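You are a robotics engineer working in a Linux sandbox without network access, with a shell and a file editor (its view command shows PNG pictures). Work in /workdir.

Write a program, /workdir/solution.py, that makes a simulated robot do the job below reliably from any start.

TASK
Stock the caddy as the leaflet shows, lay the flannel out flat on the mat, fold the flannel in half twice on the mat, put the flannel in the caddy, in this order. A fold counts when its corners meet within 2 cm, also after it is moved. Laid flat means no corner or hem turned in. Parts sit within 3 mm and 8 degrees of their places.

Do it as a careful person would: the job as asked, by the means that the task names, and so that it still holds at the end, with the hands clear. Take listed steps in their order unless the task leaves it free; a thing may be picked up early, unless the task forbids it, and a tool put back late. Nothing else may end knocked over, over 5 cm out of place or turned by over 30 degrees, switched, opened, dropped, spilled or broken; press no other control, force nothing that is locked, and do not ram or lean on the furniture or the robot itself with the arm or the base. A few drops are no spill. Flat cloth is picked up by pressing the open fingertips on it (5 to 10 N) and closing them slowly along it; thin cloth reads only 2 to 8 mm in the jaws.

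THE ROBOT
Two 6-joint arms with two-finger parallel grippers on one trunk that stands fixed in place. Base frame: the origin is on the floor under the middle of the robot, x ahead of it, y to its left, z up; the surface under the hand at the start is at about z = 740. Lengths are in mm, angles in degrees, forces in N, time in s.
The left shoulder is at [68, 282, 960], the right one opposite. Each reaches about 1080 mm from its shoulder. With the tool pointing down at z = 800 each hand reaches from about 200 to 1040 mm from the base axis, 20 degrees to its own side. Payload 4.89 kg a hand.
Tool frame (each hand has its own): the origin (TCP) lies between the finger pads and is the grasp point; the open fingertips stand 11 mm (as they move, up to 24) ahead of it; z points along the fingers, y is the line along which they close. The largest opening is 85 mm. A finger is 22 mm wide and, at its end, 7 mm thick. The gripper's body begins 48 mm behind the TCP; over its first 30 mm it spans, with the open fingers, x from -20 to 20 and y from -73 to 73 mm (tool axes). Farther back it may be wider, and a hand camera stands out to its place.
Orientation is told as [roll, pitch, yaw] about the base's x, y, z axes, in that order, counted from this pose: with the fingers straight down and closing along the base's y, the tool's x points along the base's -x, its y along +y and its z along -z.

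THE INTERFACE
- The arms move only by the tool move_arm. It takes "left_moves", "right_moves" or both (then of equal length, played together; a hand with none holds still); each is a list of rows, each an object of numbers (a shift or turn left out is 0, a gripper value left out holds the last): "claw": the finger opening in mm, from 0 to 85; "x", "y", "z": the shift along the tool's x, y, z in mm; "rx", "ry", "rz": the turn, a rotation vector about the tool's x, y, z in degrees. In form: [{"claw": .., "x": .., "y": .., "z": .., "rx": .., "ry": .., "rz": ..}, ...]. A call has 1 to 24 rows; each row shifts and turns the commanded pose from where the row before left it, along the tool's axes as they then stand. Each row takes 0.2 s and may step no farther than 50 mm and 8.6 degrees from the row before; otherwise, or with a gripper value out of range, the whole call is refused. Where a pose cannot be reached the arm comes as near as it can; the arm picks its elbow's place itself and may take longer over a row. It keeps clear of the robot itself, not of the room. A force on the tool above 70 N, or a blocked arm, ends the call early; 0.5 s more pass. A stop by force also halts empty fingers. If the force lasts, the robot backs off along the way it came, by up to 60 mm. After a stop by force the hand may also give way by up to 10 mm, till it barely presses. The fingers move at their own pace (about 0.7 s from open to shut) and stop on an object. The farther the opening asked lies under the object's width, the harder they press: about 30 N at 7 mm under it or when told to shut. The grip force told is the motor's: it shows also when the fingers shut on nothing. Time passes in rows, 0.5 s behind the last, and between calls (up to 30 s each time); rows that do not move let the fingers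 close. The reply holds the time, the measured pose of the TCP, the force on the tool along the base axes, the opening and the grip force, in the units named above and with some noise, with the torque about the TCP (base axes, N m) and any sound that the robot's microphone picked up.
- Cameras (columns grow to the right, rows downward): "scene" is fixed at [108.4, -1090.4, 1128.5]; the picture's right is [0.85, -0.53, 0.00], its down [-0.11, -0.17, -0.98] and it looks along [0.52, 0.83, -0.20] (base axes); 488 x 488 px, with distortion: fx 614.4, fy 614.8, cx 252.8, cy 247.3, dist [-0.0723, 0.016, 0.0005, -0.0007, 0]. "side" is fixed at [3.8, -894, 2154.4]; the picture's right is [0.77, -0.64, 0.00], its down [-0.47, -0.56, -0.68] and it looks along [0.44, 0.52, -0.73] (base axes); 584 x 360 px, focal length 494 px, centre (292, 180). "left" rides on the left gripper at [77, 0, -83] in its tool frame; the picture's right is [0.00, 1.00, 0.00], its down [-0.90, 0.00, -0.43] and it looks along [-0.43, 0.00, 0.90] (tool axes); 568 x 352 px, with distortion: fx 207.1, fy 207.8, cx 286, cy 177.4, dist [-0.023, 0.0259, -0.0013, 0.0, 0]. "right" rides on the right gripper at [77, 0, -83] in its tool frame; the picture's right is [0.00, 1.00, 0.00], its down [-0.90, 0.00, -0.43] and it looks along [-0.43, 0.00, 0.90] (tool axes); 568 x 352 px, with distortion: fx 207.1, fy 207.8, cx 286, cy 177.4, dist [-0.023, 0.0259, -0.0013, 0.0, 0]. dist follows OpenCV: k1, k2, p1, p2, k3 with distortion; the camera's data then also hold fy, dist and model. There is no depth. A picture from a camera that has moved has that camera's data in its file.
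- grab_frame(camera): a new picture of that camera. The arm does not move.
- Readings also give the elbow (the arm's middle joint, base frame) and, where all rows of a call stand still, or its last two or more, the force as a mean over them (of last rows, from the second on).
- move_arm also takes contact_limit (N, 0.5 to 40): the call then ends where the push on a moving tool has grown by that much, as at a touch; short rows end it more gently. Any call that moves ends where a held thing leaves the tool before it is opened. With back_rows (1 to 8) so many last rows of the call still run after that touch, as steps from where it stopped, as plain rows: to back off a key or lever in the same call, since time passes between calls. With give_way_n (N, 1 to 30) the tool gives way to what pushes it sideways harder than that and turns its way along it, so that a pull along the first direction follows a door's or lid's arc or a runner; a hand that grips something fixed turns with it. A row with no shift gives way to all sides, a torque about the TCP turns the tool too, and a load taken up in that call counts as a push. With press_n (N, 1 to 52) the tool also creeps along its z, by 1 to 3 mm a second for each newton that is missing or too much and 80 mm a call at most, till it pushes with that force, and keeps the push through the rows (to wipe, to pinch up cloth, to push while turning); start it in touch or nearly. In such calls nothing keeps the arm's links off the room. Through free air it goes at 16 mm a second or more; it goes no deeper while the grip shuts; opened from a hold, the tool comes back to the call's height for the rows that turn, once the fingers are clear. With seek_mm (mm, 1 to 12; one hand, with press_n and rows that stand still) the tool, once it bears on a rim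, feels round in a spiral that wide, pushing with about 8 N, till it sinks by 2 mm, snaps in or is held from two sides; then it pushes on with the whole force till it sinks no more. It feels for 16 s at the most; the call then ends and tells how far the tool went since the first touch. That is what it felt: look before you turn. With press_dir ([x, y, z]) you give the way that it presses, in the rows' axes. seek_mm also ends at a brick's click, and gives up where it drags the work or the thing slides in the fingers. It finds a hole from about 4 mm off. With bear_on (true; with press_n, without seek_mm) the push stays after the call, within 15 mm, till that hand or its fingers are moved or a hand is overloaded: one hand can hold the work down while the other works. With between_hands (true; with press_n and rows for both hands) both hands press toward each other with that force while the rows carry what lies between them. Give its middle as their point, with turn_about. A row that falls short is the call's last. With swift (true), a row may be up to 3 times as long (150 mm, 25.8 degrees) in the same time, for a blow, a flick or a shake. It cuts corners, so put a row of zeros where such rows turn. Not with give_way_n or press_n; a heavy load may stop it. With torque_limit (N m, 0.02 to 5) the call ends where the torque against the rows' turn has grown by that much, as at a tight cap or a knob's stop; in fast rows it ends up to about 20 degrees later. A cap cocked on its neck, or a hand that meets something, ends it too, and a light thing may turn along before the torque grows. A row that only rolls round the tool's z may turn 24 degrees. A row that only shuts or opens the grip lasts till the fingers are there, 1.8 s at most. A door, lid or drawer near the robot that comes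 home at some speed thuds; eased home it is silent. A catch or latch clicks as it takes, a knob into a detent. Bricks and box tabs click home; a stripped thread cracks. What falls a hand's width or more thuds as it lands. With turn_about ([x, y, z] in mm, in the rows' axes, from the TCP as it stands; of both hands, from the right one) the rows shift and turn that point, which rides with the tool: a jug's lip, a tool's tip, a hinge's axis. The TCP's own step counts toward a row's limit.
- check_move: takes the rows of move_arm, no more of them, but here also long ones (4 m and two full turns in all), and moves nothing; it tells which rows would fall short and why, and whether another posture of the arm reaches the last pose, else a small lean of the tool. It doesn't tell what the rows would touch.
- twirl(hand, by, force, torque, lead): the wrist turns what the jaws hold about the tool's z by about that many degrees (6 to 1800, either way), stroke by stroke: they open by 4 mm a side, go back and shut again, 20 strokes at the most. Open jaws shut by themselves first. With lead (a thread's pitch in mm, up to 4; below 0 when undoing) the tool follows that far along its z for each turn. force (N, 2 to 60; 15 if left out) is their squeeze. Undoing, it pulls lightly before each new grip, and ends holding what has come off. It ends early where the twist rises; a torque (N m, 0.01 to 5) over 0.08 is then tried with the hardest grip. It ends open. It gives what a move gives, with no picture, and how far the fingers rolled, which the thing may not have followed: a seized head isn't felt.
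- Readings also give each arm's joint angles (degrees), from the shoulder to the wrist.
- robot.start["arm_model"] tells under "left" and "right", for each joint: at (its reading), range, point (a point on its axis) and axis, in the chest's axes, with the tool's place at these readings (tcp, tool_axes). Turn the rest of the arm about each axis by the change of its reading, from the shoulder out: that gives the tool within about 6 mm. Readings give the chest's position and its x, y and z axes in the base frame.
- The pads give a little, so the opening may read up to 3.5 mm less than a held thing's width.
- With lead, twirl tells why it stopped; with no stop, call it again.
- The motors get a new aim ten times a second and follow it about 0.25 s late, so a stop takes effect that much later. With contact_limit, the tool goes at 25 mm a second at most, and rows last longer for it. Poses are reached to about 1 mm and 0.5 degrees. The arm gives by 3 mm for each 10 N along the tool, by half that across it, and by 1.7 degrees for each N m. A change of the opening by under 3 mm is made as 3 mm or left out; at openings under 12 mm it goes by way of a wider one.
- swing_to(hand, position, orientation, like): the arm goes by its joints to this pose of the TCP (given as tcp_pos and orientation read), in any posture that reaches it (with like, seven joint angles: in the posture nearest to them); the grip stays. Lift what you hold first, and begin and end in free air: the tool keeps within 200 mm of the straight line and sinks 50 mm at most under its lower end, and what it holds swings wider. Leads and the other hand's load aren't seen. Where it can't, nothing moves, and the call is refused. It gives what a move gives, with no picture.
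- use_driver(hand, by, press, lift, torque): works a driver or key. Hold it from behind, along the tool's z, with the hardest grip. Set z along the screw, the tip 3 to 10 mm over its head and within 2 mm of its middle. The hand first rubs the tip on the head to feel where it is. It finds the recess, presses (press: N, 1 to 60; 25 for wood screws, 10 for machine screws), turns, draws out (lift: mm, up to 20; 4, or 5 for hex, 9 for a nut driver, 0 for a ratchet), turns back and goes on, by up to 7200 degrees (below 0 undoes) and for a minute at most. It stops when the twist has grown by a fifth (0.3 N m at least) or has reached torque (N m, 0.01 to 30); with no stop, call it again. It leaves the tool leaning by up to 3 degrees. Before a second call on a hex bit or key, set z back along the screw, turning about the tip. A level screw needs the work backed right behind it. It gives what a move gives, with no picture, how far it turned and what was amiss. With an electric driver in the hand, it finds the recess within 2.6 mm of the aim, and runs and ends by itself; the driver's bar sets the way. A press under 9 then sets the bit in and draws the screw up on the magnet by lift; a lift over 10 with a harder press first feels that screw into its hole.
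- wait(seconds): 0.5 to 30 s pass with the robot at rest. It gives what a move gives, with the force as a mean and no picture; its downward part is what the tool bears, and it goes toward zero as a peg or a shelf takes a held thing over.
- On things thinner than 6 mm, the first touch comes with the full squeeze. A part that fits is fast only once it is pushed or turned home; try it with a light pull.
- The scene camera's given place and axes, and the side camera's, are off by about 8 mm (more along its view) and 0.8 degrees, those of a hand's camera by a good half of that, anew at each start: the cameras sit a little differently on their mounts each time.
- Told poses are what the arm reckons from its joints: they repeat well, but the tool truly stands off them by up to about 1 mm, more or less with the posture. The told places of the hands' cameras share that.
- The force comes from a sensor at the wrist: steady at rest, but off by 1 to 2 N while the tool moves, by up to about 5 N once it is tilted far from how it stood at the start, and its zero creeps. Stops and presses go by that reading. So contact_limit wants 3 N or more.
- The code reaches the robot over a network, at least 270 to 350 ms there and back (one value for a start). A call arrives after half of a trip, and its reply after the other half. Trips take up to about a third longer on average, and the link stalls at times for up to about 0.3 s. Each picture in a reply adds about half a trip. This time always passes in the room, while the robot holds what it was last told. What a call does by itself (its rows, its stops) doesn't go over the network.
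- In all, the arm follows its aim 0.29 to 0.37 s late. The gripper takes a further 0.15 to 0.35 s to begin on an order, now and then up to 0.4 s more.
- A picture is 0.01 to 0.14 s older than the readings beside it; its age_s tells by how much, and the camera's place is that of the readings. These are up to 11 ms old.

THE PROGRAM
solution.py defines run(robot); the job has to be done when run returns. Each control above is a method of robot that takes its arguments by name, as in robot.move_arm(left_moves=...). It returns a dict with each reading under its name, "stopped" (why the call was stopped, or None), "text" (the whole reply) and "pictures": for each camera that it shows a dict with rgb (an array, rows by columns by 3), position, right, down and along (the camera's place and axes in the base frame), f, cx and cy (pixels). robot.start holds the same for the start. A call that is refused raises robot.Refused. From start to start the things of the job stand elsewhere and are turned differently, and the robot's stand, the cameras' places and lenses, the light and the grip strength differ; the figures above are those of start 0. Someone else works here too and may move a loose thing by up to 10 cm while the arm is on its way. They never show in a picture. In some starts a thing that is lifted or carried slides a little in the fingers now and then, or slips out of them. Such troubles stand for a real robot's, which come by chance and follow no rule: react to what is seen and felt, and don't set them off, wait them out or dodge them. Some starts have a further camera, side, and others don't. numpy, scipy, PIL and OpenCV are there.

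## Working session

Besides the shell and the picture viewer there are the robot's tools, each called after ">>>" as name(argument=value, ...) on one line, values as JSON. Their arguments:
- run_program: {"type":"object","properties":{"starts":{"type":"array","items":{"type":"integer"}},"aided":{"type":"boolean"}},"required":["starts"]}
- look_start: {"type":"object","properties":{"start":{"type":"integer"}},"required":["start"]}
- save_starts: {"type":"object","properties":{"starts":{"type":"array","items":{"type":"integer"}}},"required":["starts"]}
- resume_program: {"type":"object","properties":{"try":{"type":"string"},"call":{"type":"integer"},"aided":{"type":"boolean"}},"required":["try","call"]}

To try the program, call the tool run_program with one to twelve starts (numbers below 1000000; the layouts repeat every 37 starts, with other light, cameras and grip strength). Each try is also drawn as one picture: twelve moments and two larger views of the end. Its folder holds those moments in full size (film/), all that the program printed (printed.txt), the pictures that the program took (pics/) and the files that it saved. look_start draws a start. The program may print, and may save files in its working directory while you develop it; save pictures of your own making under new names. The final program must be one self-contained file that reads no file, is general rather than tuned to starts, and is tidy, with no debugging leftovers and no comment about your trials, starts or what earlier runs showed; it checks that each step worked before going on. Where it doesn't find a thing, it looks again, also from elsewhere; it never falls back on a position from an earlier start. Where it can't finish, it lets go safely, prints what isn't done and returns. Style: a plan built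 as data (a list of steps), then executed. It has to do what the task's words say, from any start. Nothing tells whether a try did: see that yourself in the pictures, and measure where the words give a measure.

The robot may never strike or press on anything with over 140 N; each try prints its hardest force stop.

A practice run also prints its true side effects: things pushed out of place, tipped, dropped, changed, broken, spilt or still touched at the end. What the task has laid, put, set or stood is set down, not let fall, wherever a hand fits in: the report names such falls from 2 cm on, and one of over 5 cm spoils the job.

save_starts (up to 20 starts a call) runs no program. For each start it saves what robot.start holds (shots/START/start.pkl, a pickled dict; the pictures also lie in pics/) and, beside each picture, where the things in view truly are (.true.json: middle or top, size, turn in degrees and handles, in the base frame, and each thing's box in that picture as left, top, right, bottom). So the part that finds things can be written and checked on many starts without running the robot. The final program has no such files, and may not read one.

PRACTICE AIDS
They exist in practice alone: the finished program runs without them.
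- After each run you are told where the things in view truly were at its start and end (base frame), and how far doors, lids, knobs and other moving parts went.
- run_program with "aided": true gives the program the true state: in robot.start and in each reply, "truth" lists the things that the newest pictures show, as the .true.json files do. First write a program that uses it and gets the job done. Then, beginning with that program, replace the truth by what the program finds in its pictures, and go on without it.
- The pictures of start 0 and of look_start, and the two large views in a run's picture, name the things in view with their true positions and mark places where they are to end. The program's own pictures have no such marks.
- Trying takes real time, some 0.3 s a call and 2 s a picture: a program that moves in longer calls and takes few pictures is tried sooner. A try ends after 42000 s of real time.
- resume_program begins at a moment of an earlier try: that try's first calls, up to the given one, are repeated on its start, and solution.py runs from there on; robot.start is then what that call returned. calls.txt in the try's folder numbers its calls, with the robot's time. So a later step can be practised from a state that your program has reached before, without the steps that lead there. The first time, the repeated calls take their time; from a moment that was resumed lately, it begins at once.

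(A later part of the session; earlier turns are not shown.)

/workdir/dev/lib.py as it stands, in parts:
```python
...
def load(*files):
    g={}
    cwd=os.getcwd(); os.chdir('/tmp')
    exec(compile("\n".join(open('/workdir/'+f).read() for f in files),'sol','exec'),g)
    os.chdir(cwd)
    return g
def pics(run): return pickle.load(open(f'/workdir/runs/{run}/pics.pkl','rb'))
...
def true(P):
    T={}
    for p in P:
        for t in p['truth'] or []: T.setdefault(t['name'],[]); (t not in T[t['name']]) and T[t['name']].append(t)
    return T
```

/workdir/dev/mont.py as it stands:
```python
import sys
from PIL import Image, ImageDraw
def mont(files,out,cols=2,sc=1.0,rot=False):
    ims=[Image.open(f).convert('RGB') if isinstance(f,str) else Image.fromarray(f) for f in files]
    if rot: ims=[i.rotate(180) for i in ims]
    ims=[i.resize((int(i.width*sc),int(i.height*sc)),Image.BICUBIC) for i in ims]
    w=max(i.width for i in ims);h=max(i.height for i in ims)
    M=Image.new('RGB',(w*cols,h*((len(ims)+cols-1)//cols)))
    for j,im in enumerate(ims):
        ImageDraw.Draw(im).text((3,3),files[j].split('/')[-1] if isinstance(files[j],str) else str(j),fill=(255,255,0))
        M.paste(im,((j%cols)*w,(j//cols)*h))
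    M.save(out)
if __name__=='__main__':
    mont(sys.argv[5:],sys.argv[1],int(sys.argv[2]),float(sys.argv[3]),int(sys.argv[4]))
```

```bash
cd /workdir && cat src/e_stock.py; cat dev/exp4.py; cat dev/t11.py; cat dev/t10.py; cat dev/lib.py
```

```text
# ---------------------------------------------------------------- planning grasps

PARKED = {"left": pose((640, 480, 1000)), "right": pose((640, -420, 1000))}
JAW_PLAY, RELEASE_PLAY, SQUEEZE = 12.0, 4.0, 6.0


class Hold(NamedTuple):
    """How a hand holds an upright part: its tilt about the closing line, and how far below the top the tips are."""
    hand: str
    tilt: float
    depth: float
    width: float

    def pose(self, place, top, yaw):
        q = pose(at_height(place, top - self.depth), yaw, self.tilt * heading(yaw))
        return shifted(q, -tip_ahead(self.width) * tool_axes(q)[:, 2])


@lru_cache
def hand_points(opening):
    """Points on the outside of the gripper and its camera, in the tool's frame."""
    tip, inner = tip_ahead(opening), opening / 2
    profile = ((0, 7, 11), (6, 10, 7), (11, 13.5, 7), (20, 7, 11), (25, 13.5, 7), (38, 15, 14), (48, 22, 14))
    points = [(x, y, tip - back) for back, thick, half in profile for x in (-half, 0, half) for y in (inner, inner + thick)]
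    points += [(x, y, z) for x in (-20, 0, 20) for y in np.linspace(0, 52 + inner / 2, 6) for z in (-48, -78)]
    points += [(x, y, -110) for x, y in 45 * heading(np.arange(0, 181, 30)).T]
    points += [(84 + x, y, -90 + z) for x, z in 26 * heading(np.arange(0, 360, 45)).T for y in (0, 20)]
    return np.vstack([points, np.array(points) * [1, -1, 1]])


def obstacles(bench, without):
    """What stands on the table, as rounded upright boxes: place, size, rounding and top."""
    def in_caddy(middle):
        return at_height(placed(middle, bench.caddy), bench.caddy[2])

    boxes = [(in_caddy((118, 0)), (64, 236), 0, RACK_TOP)] + [(in_caddy(pin), (0, 0), 3, PIN_TOP) for pin in PINS if pin != without.seat]
    boxes += [(in_caddy((u, 0)), (9, 236), 0, WALL_TOP) for u in (-145.5, 81.5)]
    boxes += [(in_caddy((-32, v)), (236, 9), 0, WALL_TOP) for v in (-113.5, 113.5)]
    for part in bench.parts:
        if part is not without and part.place is not None:
            rounding = part.kind.size[0] / 2 * part.kind.round
            boxes.append((part.place, np.subtract(part.kind.size, 2 * rounding), rounding, part.top))
    return boxes


def clearance(q, opening, boxes):
    points = q[:3] + hand_points(opening) @ tool_axes(q).T
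    gaps = [np.maximum(gap_to_box(points, place, size) - rounding, points[:, 2] - top).min()
            for place, size, rounding, top in boxes if norm(place[:2] - q[:2]) < 180 + max(size) / 2]
    return min(gaps + [points[:, 2].min() - TABLE])


def best_yaw(hold, kind, place, top, play, boxes):
    """The merit and the yaw of the best way to have the hand at a part in this place; no yaw if there is none."""
    if kind.round:
        yaws = np.arange(-120.0, 121.0, 10.0)
    else:
        yaws = wrap(place[2] + 90 * (hold.width == kind.size[0]) + np.array([0.0, 180.0]))
    best = (-np.inf, None)
    for yaw in yaws[np.abs(yaws) <= 135]:
        q = hold.pose(place, top, yaw)
        if q[3] > -4 and all(Posture(hold.hand, shifted(q, rise * UP)).fine(8) for rise in (0, 100)):
            room = clearance(q, hold.width + play, boxes)
            if room > 0.0:
                best = max(best, (3 * min(room, 6) + 0.2 * min(room, 20) - abs(yaw) / 45, yaw))
    return best


def plan_carry(bench, part, goal, level):
    """The best hold that suits both the part's place and the goal, with the hand's yaw at each; None if there is none."""
    boxes, best = obstacles(bench, part), (-np.inf, None)
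    for tilt, depth, hand, width in itertools.product((0, 8, -8, 16, -16, 24, -24, 32, -32), (19, 14, 9), HANDS[::-1], set(part.kind.size)):
        hold, bonus = Hold(hand, tilt, depth, width), 0.6 * depth - 0.35 * abs(tilt)
        if bonus + 44 > best[0]:
            pick, pick_yaw = best_yaw(hold, part.kind, part.place, part.top, JAW_PLAY, boxes)
            if pick_yaw is not None:
                put, put_yaw = best_yaw(hold, part.kind, goal, level + part.kind.height, RELEASE_PLAY, boxes)
                if pick + put + bonus > best[0]:
                    best = (pick + put + bonus, (hold, pick_yaw, put_yaw))
    return best[1]


# ---------------------------------------------------------------- stocking

SURVEY_MIDDLES = {"left": (730.0, 250.0), "right": (730.0, -170.0)}
SURVEY_STATIONS = (((0, 0, 1000), 0, (0, 0)), ((20, -90, 960), 55, (0, 18)), ((110, -30, 940), 100, (8, 0)), ((-70, 0, 930), 0, (32, 0)),
                   ((20, 90, 960), -55, (0, -18)), ((110, 30, 940), -100, (8, 0)), ((60, 0, 960), 0, (-15, 0)))
PART_RANGE = ((830.0, -200.0), (280.0, 420.0))


class Stocker:
    """Finds the things on the table and puts the parts into the caddy."""

    def __init__(self, rig, bench):
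        self.rig, self.bench = rig, bench

    def tour(self, hands, offset=(0.0, 0.0)):
        """Pictures of the table from all round."""
        views = []
        for point, yaw, lean in SURVEY_STATIONS:
            self.rig.move({hand: [pose(at_height(np.add(SURVEY_MIDDLES[hand], offset), 0) + point, yaw, lean)] for hand in hands},
                          claw=dict.fromkeys(hands, 85))
            views += [self.rig.look(hand) for hand in hands]
        return views

    def survey(self):
        bench = self.bench
        for offset in ((0, 0), (-40, 70), (-40, -70)):
            views = self.tour(HANDS, offset)
            places = footprints(views, (MAT_SIZE, CADDY_SIZE))
            found = all(place is not None for place in places) and calibrate(views, *places)
            if found:
                self.rig.mounts, bench.mat, bench.caddy = found
                bench.learn_table(views)
                bench.read_rack(views)
                for part in bench.parts:
                    bench.search(part, views, *PART_RANGE)
                return
        raise Failed("the mat and the caddy were not found")

    def make_room(self, hand):
        """Park the other hand."""
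        other = HANDS[1 - HANDS.index(hand)]
        if norm(self.rig.aim[other] - PARKED[other]) > 10:
            self.rig.move({other: [at_least(self.rig.aim[other], 930), PARKED[other]]})

    def find_again(self, part):
        """Look for a part that is not where it was: first round that place, then all over the table."""
        last, part.place = part.place, None
        if last is not None:
            hand = "right" if last[1] < 60 else "left"
            self.make_room(hand)
            views = []
            for yaw in (-60.0, 0.0, 60.0):
                q = leant_to_reach(hand, at_height(last[:2] - 50 * heading(yaw), 930), yaw)
                self.rig.move({hand: [at_least(self.rig.aim[hand], 900), q]}, claw={hand: 85})
                views.append(self.rig.look(hand))
            if self.bench.search(part, views, last, (150, 150)):
                return
        if not self.bench.search(part, self.tour(HANDS), *PART_RANGE):
            raise Failed(f"the {part.kind.name} was not found")

    def route(self, part, final):
        """The goal, its level and the way to hold the part: its seat, or else the tray, from where another hold reaches the seat."""
        caddy = self.bench.caddy
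        goals = [(part.seat, part.kind.seat_level)] + [((-60.0, 0.0), TRAY_FLOOR)] * (not final)
        for spot, level in goals:
            plan = plan_carry(self.bench, part, at_height(placed(spot, caddy), caddy[2]), level)
            if plan:
                return spot, level, *plan
        raise Failed(f"no hold brings the {part.kind.name} to its seat")

    def pick(self, part, hold, yaw):
        """Take the part; False if it is not where it was seen, or not in the jaws afterwards."""
        rig, hand, views = self.rig, hold.hand, []
        turn = 0.0 if part.kind.round else yaw - part.place[2]
        self.make_room(hand)
        for rise in (95, 42):
            seen = part.place
            over = shifted(hold.pose(seen, part.top, seen[2] + turn if not part.kind.round else yaw), rise * UP)
            over = at_least(over, 830 - tip_ahead(85) * tool_axes(over)[2, 2]) if rise < 50 else at_least(over, 880)
            rig.move({hand: [over] if views else [at_least(rig.aim[hand], over[2]), over]}, claw={hand: 85})
            views.append(rig.look(hand))
            if not self.bench.refit(part, views, seen) or norm(part.place[:2] - seen[:2]) > 8:
                return False
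        q = hold.pose(part.place, part.top, part.place[2] + turn if not part.kind.round else yaw)
        rig.grip({hand: [hold.width + JAW_PLAY]})
        rig.move({hand: [shifted(q, (hold.depth + 8) * UP)]})
        blocked = rig.move({hand: [q]}, contact_limit=5.0)
        if not blocked:
            rig.grip({hand: [hold.width - SQUEEZE]})
        if blocked or not self.holds(hold):
            self.release(hand, hold.width + JAW_PLAY)
            return False
        return True

    def holds(self, hold):
        return -4.5 < self.rig.opening(hold.hand) - hold.width < 2.5

    def release(self, hand, opening):
        self.rig.grip({hand: [opening]})
        self.rig.move({hand: [shifted(self.rig.aim[hand], 12 * UP), at_least(self.rig.aim[hand], 880)]})

    def put(self, part, hold, yaw, spot, level):
        """Carry the held part to the spot in the caddy and set it down there; False if it did not get there."""
        rig, bench, hand = self.rig, self.bench, hold.hand
        top, turn = level + part.kind.height, yaw - bench.caddy[2]
        rim = level if spot != part.seat else PIN_TOP if part.kind is DRUM else RACK_TOP

        def over(foot):
            return hold.pose(placed(spot, bench.caddy), foot + part.kind.height, bench.caddy[2] + turn)

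        cruise = max(top for *_, top in obstacles(bench, part)) + 12
        start, end = at_least(rig.aim[hand], over(cruise)[2]), over(cruise)
        way = [start + share * (end - start) for share in np.linspace(0, 1, 5)]
        for q in way:
            q[3:5] = hold.tilt * heading(q[5])
        rig.move({hand: way}, step=40)
        view = rig.look(hand)
        if not self.holds(hold):
            return False
        bench.refit_caddy([view])
        rig.move({hand: [over(rim + 5)]})
        rig.look(hand)  #D
        rig.move({hand: [over(level - 4)]}, contact_limit=6.0)
        short = rig.pose(hand)[2] - over(level)[2]
        log("short", short)  #D
        if short > 5 and spot == part.seat:
            rig.grip({hand: [hold.width - SQUEEZE] * 6}, press_n=8.0, seek_mm=6.0, press_dir=(-tool_axes(rig.aim[hand])[2]).tolist())
            log("seek", rig.reading["text"][:400], rig.pose(hand)[2] - over(level)[2])  #D
        rig.look(hand)  #D
        self.release(hand, hold.width + RELEASE_PLAY)
        part.place, part.foot, part.seated = at_height(placed(spot, bench.caddy), bench.caddy[2]), level, spot == part.seat
        rig.grip({hand: [85]})
        log("check", bench.refit(part, [rig.look(hand)], part.place), part.place[:2] - placed(spot, bench.caddy))  #D
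        return True

    def stock(self, index):
        part = self.bench.parts[index]
        for attempt in range(6):
            if part.place is None:
                self.find_again(part)
            spot, level, hold, pick_yaw, put_yaw = self.route(part, part.foot == TRAY_FLOOR)
            log("STOCK", part.kind.name, part.place, spot, hold, pick_yaw, put_yaw)  #D
            if not (self.pick(part, hold, pick_yaw) and self.put(part, hold, put_yaw, spot, level)):
                print("trouble", part.kind.name, self.rig.reading["t"])  #D
                self.find_again(part)
            if part.seated:
                return
        raise Failed(f"the {part.kind.name} could not be seated")


def run(robot):
    robot.start.update(robot.wait(seconds=0.5))
    rig, bench = Rig(robot), Bench()
    stocker = Stocker(rig, bench)
    try:
        stocker.survey()
        for index in range(6):
            stocker.stock(index)
    except Failed as e:
        print("FAILED", e)
    finally:
        pickle.dump(_PICS, open("pics.pkl", "wb"))
from lib import *
g=load('src/a_core.py','src/b_fit.py','src/d_bench.py','src/e_stock.py'); globals().update(g)
import time,json,glob
for s in range(27):
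    T={}
    for f in glob.glob(f'../shots/{s}/pics/*.true.json'):
        for t in json.load(open(f))['things']: T[(t['name'],tuple(t.get('centre',t.get('top'))))]=t
    T=list(T.values()); B=Bench()
    B.caddy=at_height(np.array([t for t in T if t['name']=='caddy'][0]['top'])+[32,0,0],0); B.mat=B.caddy+[20,345,0]
    B.parts=[Part(k,sl) for k,sl in zip(STICKS,SLOTS)]+[Part(DRUM,p) for p in PINS]+[Part(POT,RECESS)]
    for p in B.parts:
        t=[t for t in T if t['name'][:3]==p.kind.name[:3] and 'caddy' not in t['name']][0]; T.remove(t); p.place=at_height(t['centre'],t['yaw']+90)
    t0=time.time(); out=[]
    f=lambda r:'NONE' if r is None else f"{r[0].hand[0]} t{r[0].tilt} d{r[0].depth} w{r[0].width:.0f} {r[1]:.0f}>{r[2]:.0f}"
    for p in B.parts:
        seat=at_height(placed(p.seat,B.caddy),0)
        r=plan_carry(B,p,seat,p.kind.seat_level); txt=f(r)
        if r is None:
            st=at_height(placed((-60,0),B.caddy),0); txt='['+f(plan_carry(B,p,st,TRAY_FLOOR)); p.place,p.foot=st,TRAY_FLOOR
            txt+=' / '+f(plan_carry(B,p,seat,p.kind.seat_level))+']'
        p.place,p.foot=seat,p.kind.seat_level; out.append(txt)
    print(s,B.caddy[:2],' | '.join(out),round(time.time()-t0))
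from lib import *
g=load('src/a_core.py','src/b_fit.py','src/d_bench.py'); LG=[]; g['log']=lambda *a: LG.append(a); globals().update(g)
import time
def survey(P):
    V=[view(g,p) for p in P[:14]]; F=[FingerView([v for v in V if v.hand==h]) for h in HANDS]
    B=Bench(); mounts,B.mat,B.caddy=calibrate(V,F,footprint(V,MAT_SIZE),footprint(V,CADDY_SIZE))
    for v in V: v.mount(mounts[v.hand])
    B.learn_table(V); B.read_rack(V); return B,V,mounts
def report(B,p,ok,T):
    if not ok: print('   MISSED',p.kind.name,[(a[0][3:7],a[2],round(a[3],2),np.round(a[4],2).tolist()) for a in LG]); return
    e=min(((norm(p.place[:2]-t['centre'][:2]),t) for n in T for t in T[n] if n[:3]==p.kind.name[:3] and 'caddy' not in n),key=lambda r:r[0])
    m=[a for a in LG if 'match' in a[0]]; b=max(m,key=lambda a:a[3]); c=[a for a in LG if 'cand' in a[0]]
    print(' |',p.kind.name[:3],p.stance,f"c{c[0][3]:.2f} n{len(m)} q{b[3]:.2f}/{b[4]:.2f} e{e[0]:.1f}",'' if p.kind is DRUM else round(wrap(p.place[2]-e[1]['yaw']-90,360 if p.kind is POT else 180)),end='')
if __name__=='__main__':
  for r in sys.argv[1:]:
    P=pics(r); T=true(P[:14]); t=time.time()
    B,V,_=survey(P); print(r,round(LG[-1][1],2),B.caddy,round(time.time()-t),end='')
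    for p in B.parts:
        LG.clear(); report(B,p,B.search(p,[v for v in V if v.hand=='right'],(830,-200),(280,420)),T)
    print(' ',round(time.time()-t))
import os,sys,pickle
sys.path.insert(0,'/workdir/dev')
from mont import mont
def load(*files):
    g={}
    cwd=os.getcwd(); os.chdir('/tmp')
    exec(compile("\n".join(open('/workdir/'+f).read() for f in files),'sol','exec'),g)
    os.chdir(cwd)
    return g
def pics(run): return pickle.load(open(f'/workdir/runs/{run}/pics.pkl','rb'))
def corners(p):
    import numpy as np
    return np.array([t for t in p['truth'] if t['name']=='flannel'][0]['own_corners'])
def view(g,p):
    r=g['Rig'].__new__(g['Rig']); r.reading=p['reading']; h=p['cam'] if p['cam'] in ('left','right') else 'left'
    v=g['View'](p,h,p['tool'] if 'tool' in p else r.tool(h),r.opening(h))
    if p.get('mount') is not None: v.mount(p['mount'])
    return v
def true(P):
    T={}
    for p in P:
        for t in p['truth'] or []: T.setdefault(t['name'],[]); (t not in T[t['name']]) and T[t['name']].append(t)
    return T
```

View /workdir/start0/pics/000_side.png

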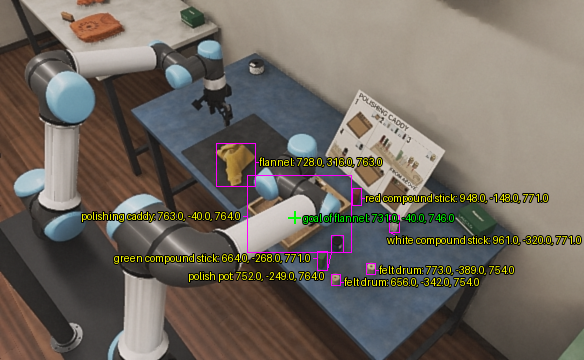

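View /workdir/runs/013_start3/film.png

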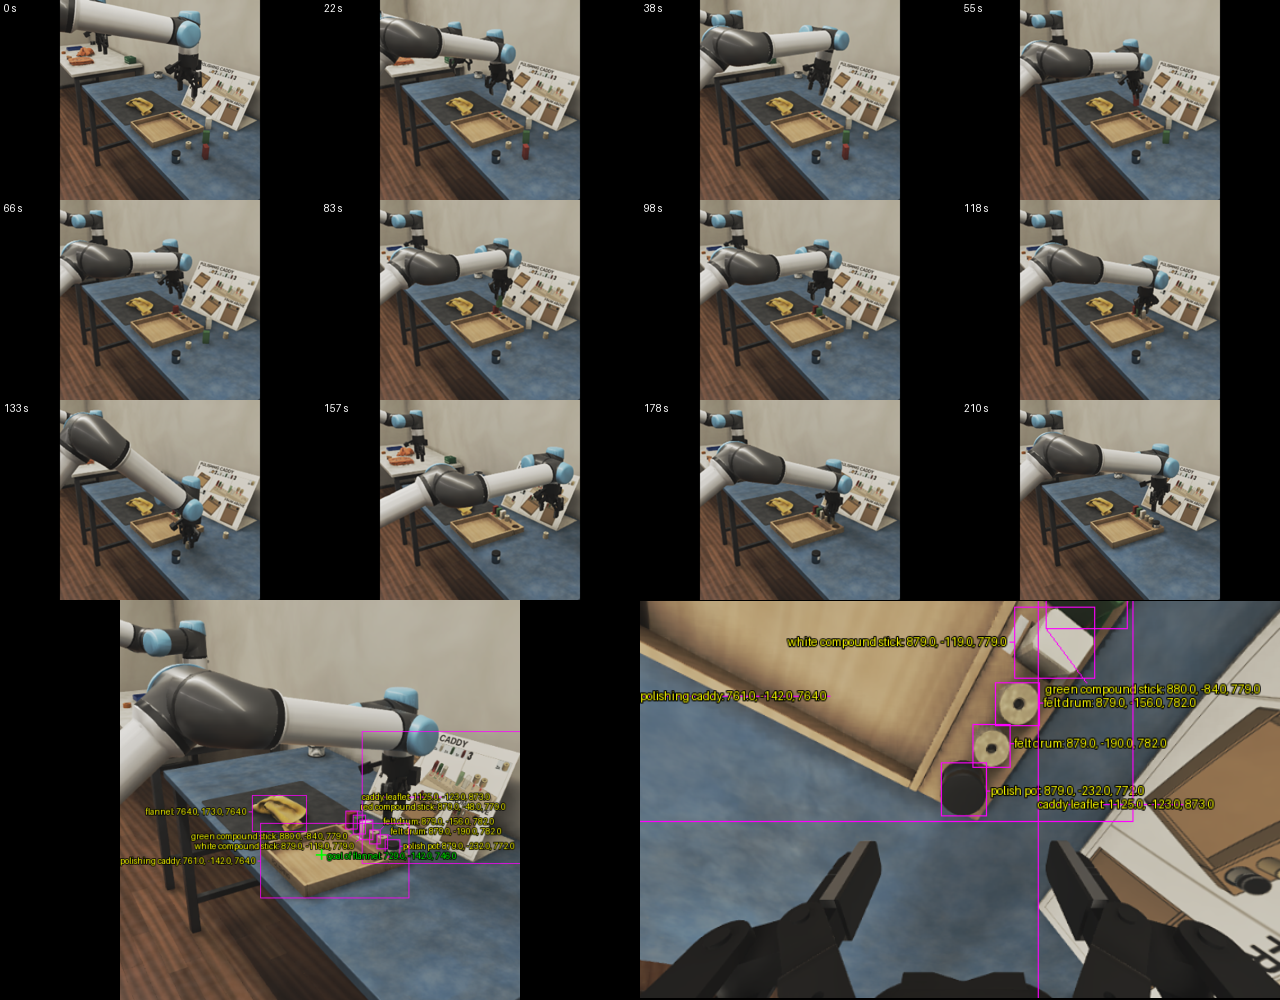

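```bash
cd /workdir && cat shots/0/pics/*side.true.json | head -c 3500; echo; cat src/c_see.py; cat dev/pm.py dev/zc.py dev/mont.py
```

```text
{"time_s": 0.0, "things": [{"name": "red compound stick", "centre": [948.0, -148.0, 771.0], "size": [20.0, 30.0, 62.0], "yaw": -65.0, "tilt": 0, "foot_top_z": [740.0, 802.0], "box": [352, 188, 361, 205]}, {"name": "green compound stick", "centre": [664.0, -268.0, 771.0], "size": [20.0, 30.0, 62.0], "yaw": -72.0, "tilt": 0, "foot_top_z": [740.0, 802.0], "box": [317, 251, 327, 270]}, {"name": "white compound stick", "centre": [961.0, -320.0, 771.0], "size": [20.0, 30.0, 62.0], "yaw": -30.0, "tilt": 0, "foot_top_z": [740.0, 802.0], "box": [389, 215, 399, 232]}, {"name": "felt drum", "centre": [656.0, -342.0, 754.0], "size": [26.0, 25.0, 28.0], "yaw": 177.0, "tilt": 0, "foot_top_z": [740.0, 768.0], "box": [331, 274, 340, 285]}, {"name": "felt drum", "centre": [773.0, -389.0, 754.0], "size": [26.0, 25.0, 28.0], "yaw": -153.0, "tilt": 0, "foot_top_z": [740.0, 768.0], "box": [366, 263, 375, 274]}, {"name": "polish pot", "centre": [752.0, -249.0, 764.0], "size": [36.0, 36.0, 48.0], "yaw": 49.0, "tilt": 0, "foot_top_z": [740.0, 788.0], "box": [331, 235, 343, 252]}, {"name": "flannel", "centre": [728.0, 316.0, 763.0], "corners": [[696.0, 395.0, 753.0], [642.0, 215.0, 743.0], [678.0, 204.0, 747.0], [791.0, 393.0, 751.0]], "top_z": 803.0, "own_corners": [[791.0, 393.0, 751.0], [718.0, 330.0, 743.0], [642.0, 215.0, 743.0], [773.0, 291.0, 744.0]], "lies_open": 0.18, "box": [216, 143, 255, 186]}, {"name": "mat", "top": [783.0, 305.0, 742.0], "size": [396.0, 376.0], "yaw": -90.0}, {"name": "caddy", "top": [731.0, -40.0, 746.0], "size": [218.0, 218.0], "yaw": -90.0}, {"name": "polishing caddy", "centre": [763.0, -40.0, 764.0], "size": [236.0, 300.0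, 48.0], "yaw": -90.0, "tilt": 0, "foot_top_z": [740.0, 788.0], "box": [247, 175, 351, 252]}]}


# ---------------------------------------------------------------- seeing the flannel

CLOTH = 300.0


def cloth_mask(view):
    """The pixels that show the yellow flannel."""
    rgb = cv2.GaussianBlur(view.rgb.astype(np.float32), (0, 0), 0.7)
    red, green, blue = np.moveaxis(np.log(rgb + 4), -1, 0)
    amount = (rgb[..., 0] + rgb[..., 1]) / 2 - rgb[..., 2]
    mask = ((green - blue) - 0.6 * np.abs(red - green) > 0.38) & (amount > 12)
    inner = ndimage.binary_erosion(mask, iterations=2)
    return inner | (mask & (amount > 0.45 * ndimage.maximum_filter(amount, 5)))


class Sheet:
    """A plane with a grid of 1 mm cells, onto which pictures are cast."""

    def __init__(self, middle, first, second, half):
        self.middle, self.basis, self.half = np.array(middle, float), np.array([first, second], float), half
        self.points = self.place(np.stack(np.meshgrid(*[np.arange(2 * half + 1)] * 2), -1))

    def place(self, cells):
        return self.middle + (np.asarray(cells, float) - self.half) @ self.basis

    def outline(self, cover):
        """The edge, point by point, of the largest patch where cover is above one half; None if there is none."""
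        patch = cv2.morphologyEx((cover > 0.5).astype(np.uint8), cv2.MORPH_OPEN, np.ones((3, 3)))
        contours = cv2.findContours(patch, cv2.RETR_EXTERNAL, cv2.CHAIN_APPROX_NONE)[0]
        best = max(contours, key=cv2.contourArea, default=None)
        return None if best is None or cv2.contourArea(best) < 1500 else self.place(best[:, 0])


def lying_outline(views, middle, half=320):
    """The outline of the flannel on the level plane through middle, as far as all the views agree on it."""
    sheet = Sheet(middle, (1, 0, 0), (0, 1, 0), half)
    return sheet.outline(np.min([v.sample(cloth_mask(v), sheet.points, 1.0 if len(views) > 1 else 0.0) for v in views], axis=0))


def hanging_outline(view, top):
    """The outline of the flannel that hangs from top, on the upright plane that faces the camera."""
    sideways = at_height(across(unit((top - view.position)[:2])), 0)
    sheet = Sheet(top - 230 * UP, sideways, UP, 240)
    cover = view.sample(cloth_mask(view), sheet.points)
    cover[:, :80] = cover[:, -80:] = 0
    return sheet.outline(cover), sideways


def extreme(points, direction, band=2.0):
    reach = points @ direction
    return points[reach > reach.max() - band].mean(axis=0)
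import sys,pickle
sys.path.insert(0,'/workdir/dev')
from mont import mont
import numpy as np
from PIL import Image, ImageDraw
def show(run,idx,out='v/a.png',cols=3,sc=0.8):
    P=pickle.load(open(f'/workdir/runs/{run}/pics.pkl','rb'))
    ims=[]
    for i in idx:
        if i>=len(P): continue
        im=Image.fromarray(P[i]['rgb'])
        if P[i]['cam'] in('left','right'): im=im.rotate(180)
        ImageDraw.Draw(im).text((3,15),f"{i} {P[i]['cam']}",fill=(255,0,0))
        ims.append(np.array(im))
    mont(ims,out,cols,sc)
if __name__=='__main__':
    a=sys.argv
    idx=[]
    for t in a[2].split(','):
        if '-' in t: x,y=t.split('-'); idx+=list(range(int(x),int(y)+1))
        else: idx.append(int(t))
    show(a[1],idx,a[5] if len(a)>5 else 'v/a.png',int(a[3]) if len(a)>3 else 3,float(a[4]) if len(a)>4 else 0.8)
# zoomed crops round the jaws: run:idx ...
import sys
from lib import *
import numpy as np, cv2
ims=[]; C={}
for a in sys.argv[2:]:
    r,i=a.split(':'); C.setdefault(r,None)
    if C[r] is None: C[r]=pics(r)
    im=C[r][int(i)]['rgb'][::-1,::-1][60:250,190:380]
    im=(255*(im/255.)**0.75).astype(np.uint8)
    ims.append(cv2.resize(im,None,fx=2.6,fy=2.6,interpolation=cv2.INTER_CUBIC))
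mont(ims,'/workdir/v/a.png',int(sys.argv[1]))
import sys
from PIL import Image, ImageDraw
def mont(files,out,cols=2,sc=1.0,rot=False):
    ims=[Image.open(f).convert('RGB') if isinstance(f,str) else Image.fromarray(f) for f in files]
    if rot: ims=[i.rotate(180) for i in ims]
    ims=[i.resize((int(i.width*sc),int(i.height*sc)),Image.BICUBIC) for i in ims]
    w=max(i.width for i in ims);h=max(i.height for i in ims)
    M=Image.new('RGB',(w*cols,h*((len(ims)+cols-1)//cols)))
    for j,im in enumerate(ims):
        ImageDraw.Draw(im).text((3,3),files[j].split('/')[-1] if isinstance(files[j],str) else str(j),fill=(255,255,0))
        M.paste(im,((j%cols)*w,(j//cols)*h))
    M.save(out)
if __name__=='__main__':
    mont(sys.argv[5:],sys.argv[1],int(sys.argv[2]),float(sys.argv[3]),int(sys.argv[4]))
```

```bash
cd /workdir && cat > /tmp/q.py <<'E'
import json,glob,numpy as np
for s in range(27):
    T={}
    for f in glob.glob(f'shots/{s}/pics/*.true.json'):
        for t in json.load(open(f))['things']: T[(t['name'],tuple(t.get('centre',t.get('top'))))]=t
    T=list(T.values())
    c=np.array([t for t in T if t['name']=='caddy'][0]['top'])[:2]+[32,0]
    L=[t for t in T if 'leaflet' in t['name']]
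    P=[t for t in T if t['name'][:3] in('red','gre','whi','fel') or t['name']=='polish pot']
    far=max(P,key=lambda t:t['centre'][0])
    print(s,c,[(np.array(t['centre'][:2])-c).tolist()+[t['size'],t['yaw'],t.get('tilt'),t.get('foot_top_z')] for t in L],'far',np.array(far['centre'][:2])-c, set(t['name'] for t in T)-{'caddy','mat','flannel','polishing caddy','caddy leaflet'}-set(t['name'] for t in P))
E
python /tmp/q.py
```

```text
0 [763. -40.] [] far [ 198. -280.] set()
1 [813. -40.] [] far [ 186. -262.] set()
2 [763. -40.] [] far [ 242. -267.] set()
3 [ 763. -140.] [] far [ 200. -220.] set()
4 [763. -40.] [] far [ 217. -143.] set()
5 [763. -40.] [] far [ 222. -190.] set()
6 [763.  10.] [] far [227. -69.] set()
7 [763.  10.] [] far [ 153. -161.] set()
8 [813.  60.] [] far [  72. -183.] set()
9 [ 763. -140.] [] far [192. -64.] set()
10 [763. -40.] [] far [ 127. -153.] set()
11 [ 763. -140.] [] far [ 170. -293.] set()
12 [ 763. -140.] [] far [ 119. -153.] set()
13 [813. -90.] [] far [  82. -220.] set()
14 [763.  60.] [] far [201. -11.] set()
15 [813.  60.] [] far [ 208. -191.] set()
16 [ 763. -140.] [] far [ 101. -177.] set()
17 [763.  10.] [] far [ 201. -211.] set()
18 [763. -90.] [] far [ 230. -294.] set()
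19 [ 763. -140.] [] far [ 149. -195.] set()
20 [ 763. -140.] [] far [ 181. -277.] set()
21 [763.  60.] [] far [199. -62.] set()
22 [763.  10.] [] far [ 169. -229.] set()
23 [763. -40.] [] far [ 117. -178.] set()
24 [813.  10.] [] far [182. -81.] set()
25 [813. -90.] [] far [ 113. -161.] set()
26 [ 763. -140.] [] far [ 186. -187.] set()
```

```bash
cd /workdir/dev && cat > /tmp/q.py <<'E'
import sys; sys.path.insert(0,'/workdir/dev')
from lib import *
import glob,numpy as np
for r in sorted(glob.glob('/workdir/runs/01[23]_*')):
    r=r.split('/')[-1]
    P=pics(r)[:14]; T=true(P)
    c=np.array(T['polishing caddy'][0]['centre'][:2])
    print(r,c,[(n,(np.array(t['centre'][:2])-c).tolist(),t['size'],t['yaw'],t.get('tilt'),t.get('foot_top_z')) for n in T if n[:3] not in('red','gre','whi','fel','pol','mat','fla') and n!='caddy' for t in T[n][:1]])
E
python /tmp/q.py; cd ..; python dev/pm.py 013_start15 1,3,5,7,11,13 3 0.75
```

```text
012_start0 [763. -40.] [('caddy leaflet', [351.0, -72.0], [420.0, 193.0, 265.0], -93.0, 0, [740.0, 1005.0])]
012_start14 [763.  60.] [('caddy leaflet', [361.0, -50.0], [420.0, 193.0, 265.0], -97.0, 0, [740.0, 1005.0])]
012_start20 [ 763. -140.] [('caddy leaflet', [348.0, 13.0], [420.0, 193.0, 265.0], -99.0, 0, [740.0, 1005.0])]
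012_start22 [763.  10.] [('caddy leaflet', [332.0, -71.0], [420.0, 193.0, 265.0], -92.0, 0, [740.0, 1005.0])]
012_start3 [ 763. -140.] [('caddy leaflet', [362.0, 17.0], [420.0, 193.0, 265.0], -83.0, 0, [740.0, 1005.0])]
012_start8 [813.  60.] [('caddy leaflet', [373.0, 34.0], [420.0, 193.0, 265.0], -87.0, 0, [740.0, 1005.0])]
013_start0 [763. -40.] [('caddy leaflet', [351.0, -72.0], [420.0, 193.0, 265.0], -93.0, 0, [740.0, 1005.0])]
013_start1 [813. -40.] [('caddy leaflet', [358.0, -67.0], [420.0, 193.0, 265.0], -98.0, 0, [740.0, 1005.0])]
013_start15 [813.  60.] [('caddy leaflet', [357.0, -28.0], [420.0, 193.0, 265.0], -86.0, 0, [740.0, 1005.0])]
013_start22 [763.  10.] [('caddy leaflet', [332.0, -71.0], [420.0, 193.0, 265.0], -92.0, 0, [740.0, 1005.0])]
013_start24 [813.  10.] [('caddy leaflet', [324.0, 3.0], [420.0, 193.0, 265.0], -95.0, 0, [740.0, 1005.0])]
013_start3 [ 763. -140.] [('caddy leaflet', [362.0, 17.0], [420.0, 193.0, 265.0], -83.0, 0, [740.0, 1005.0])]
```

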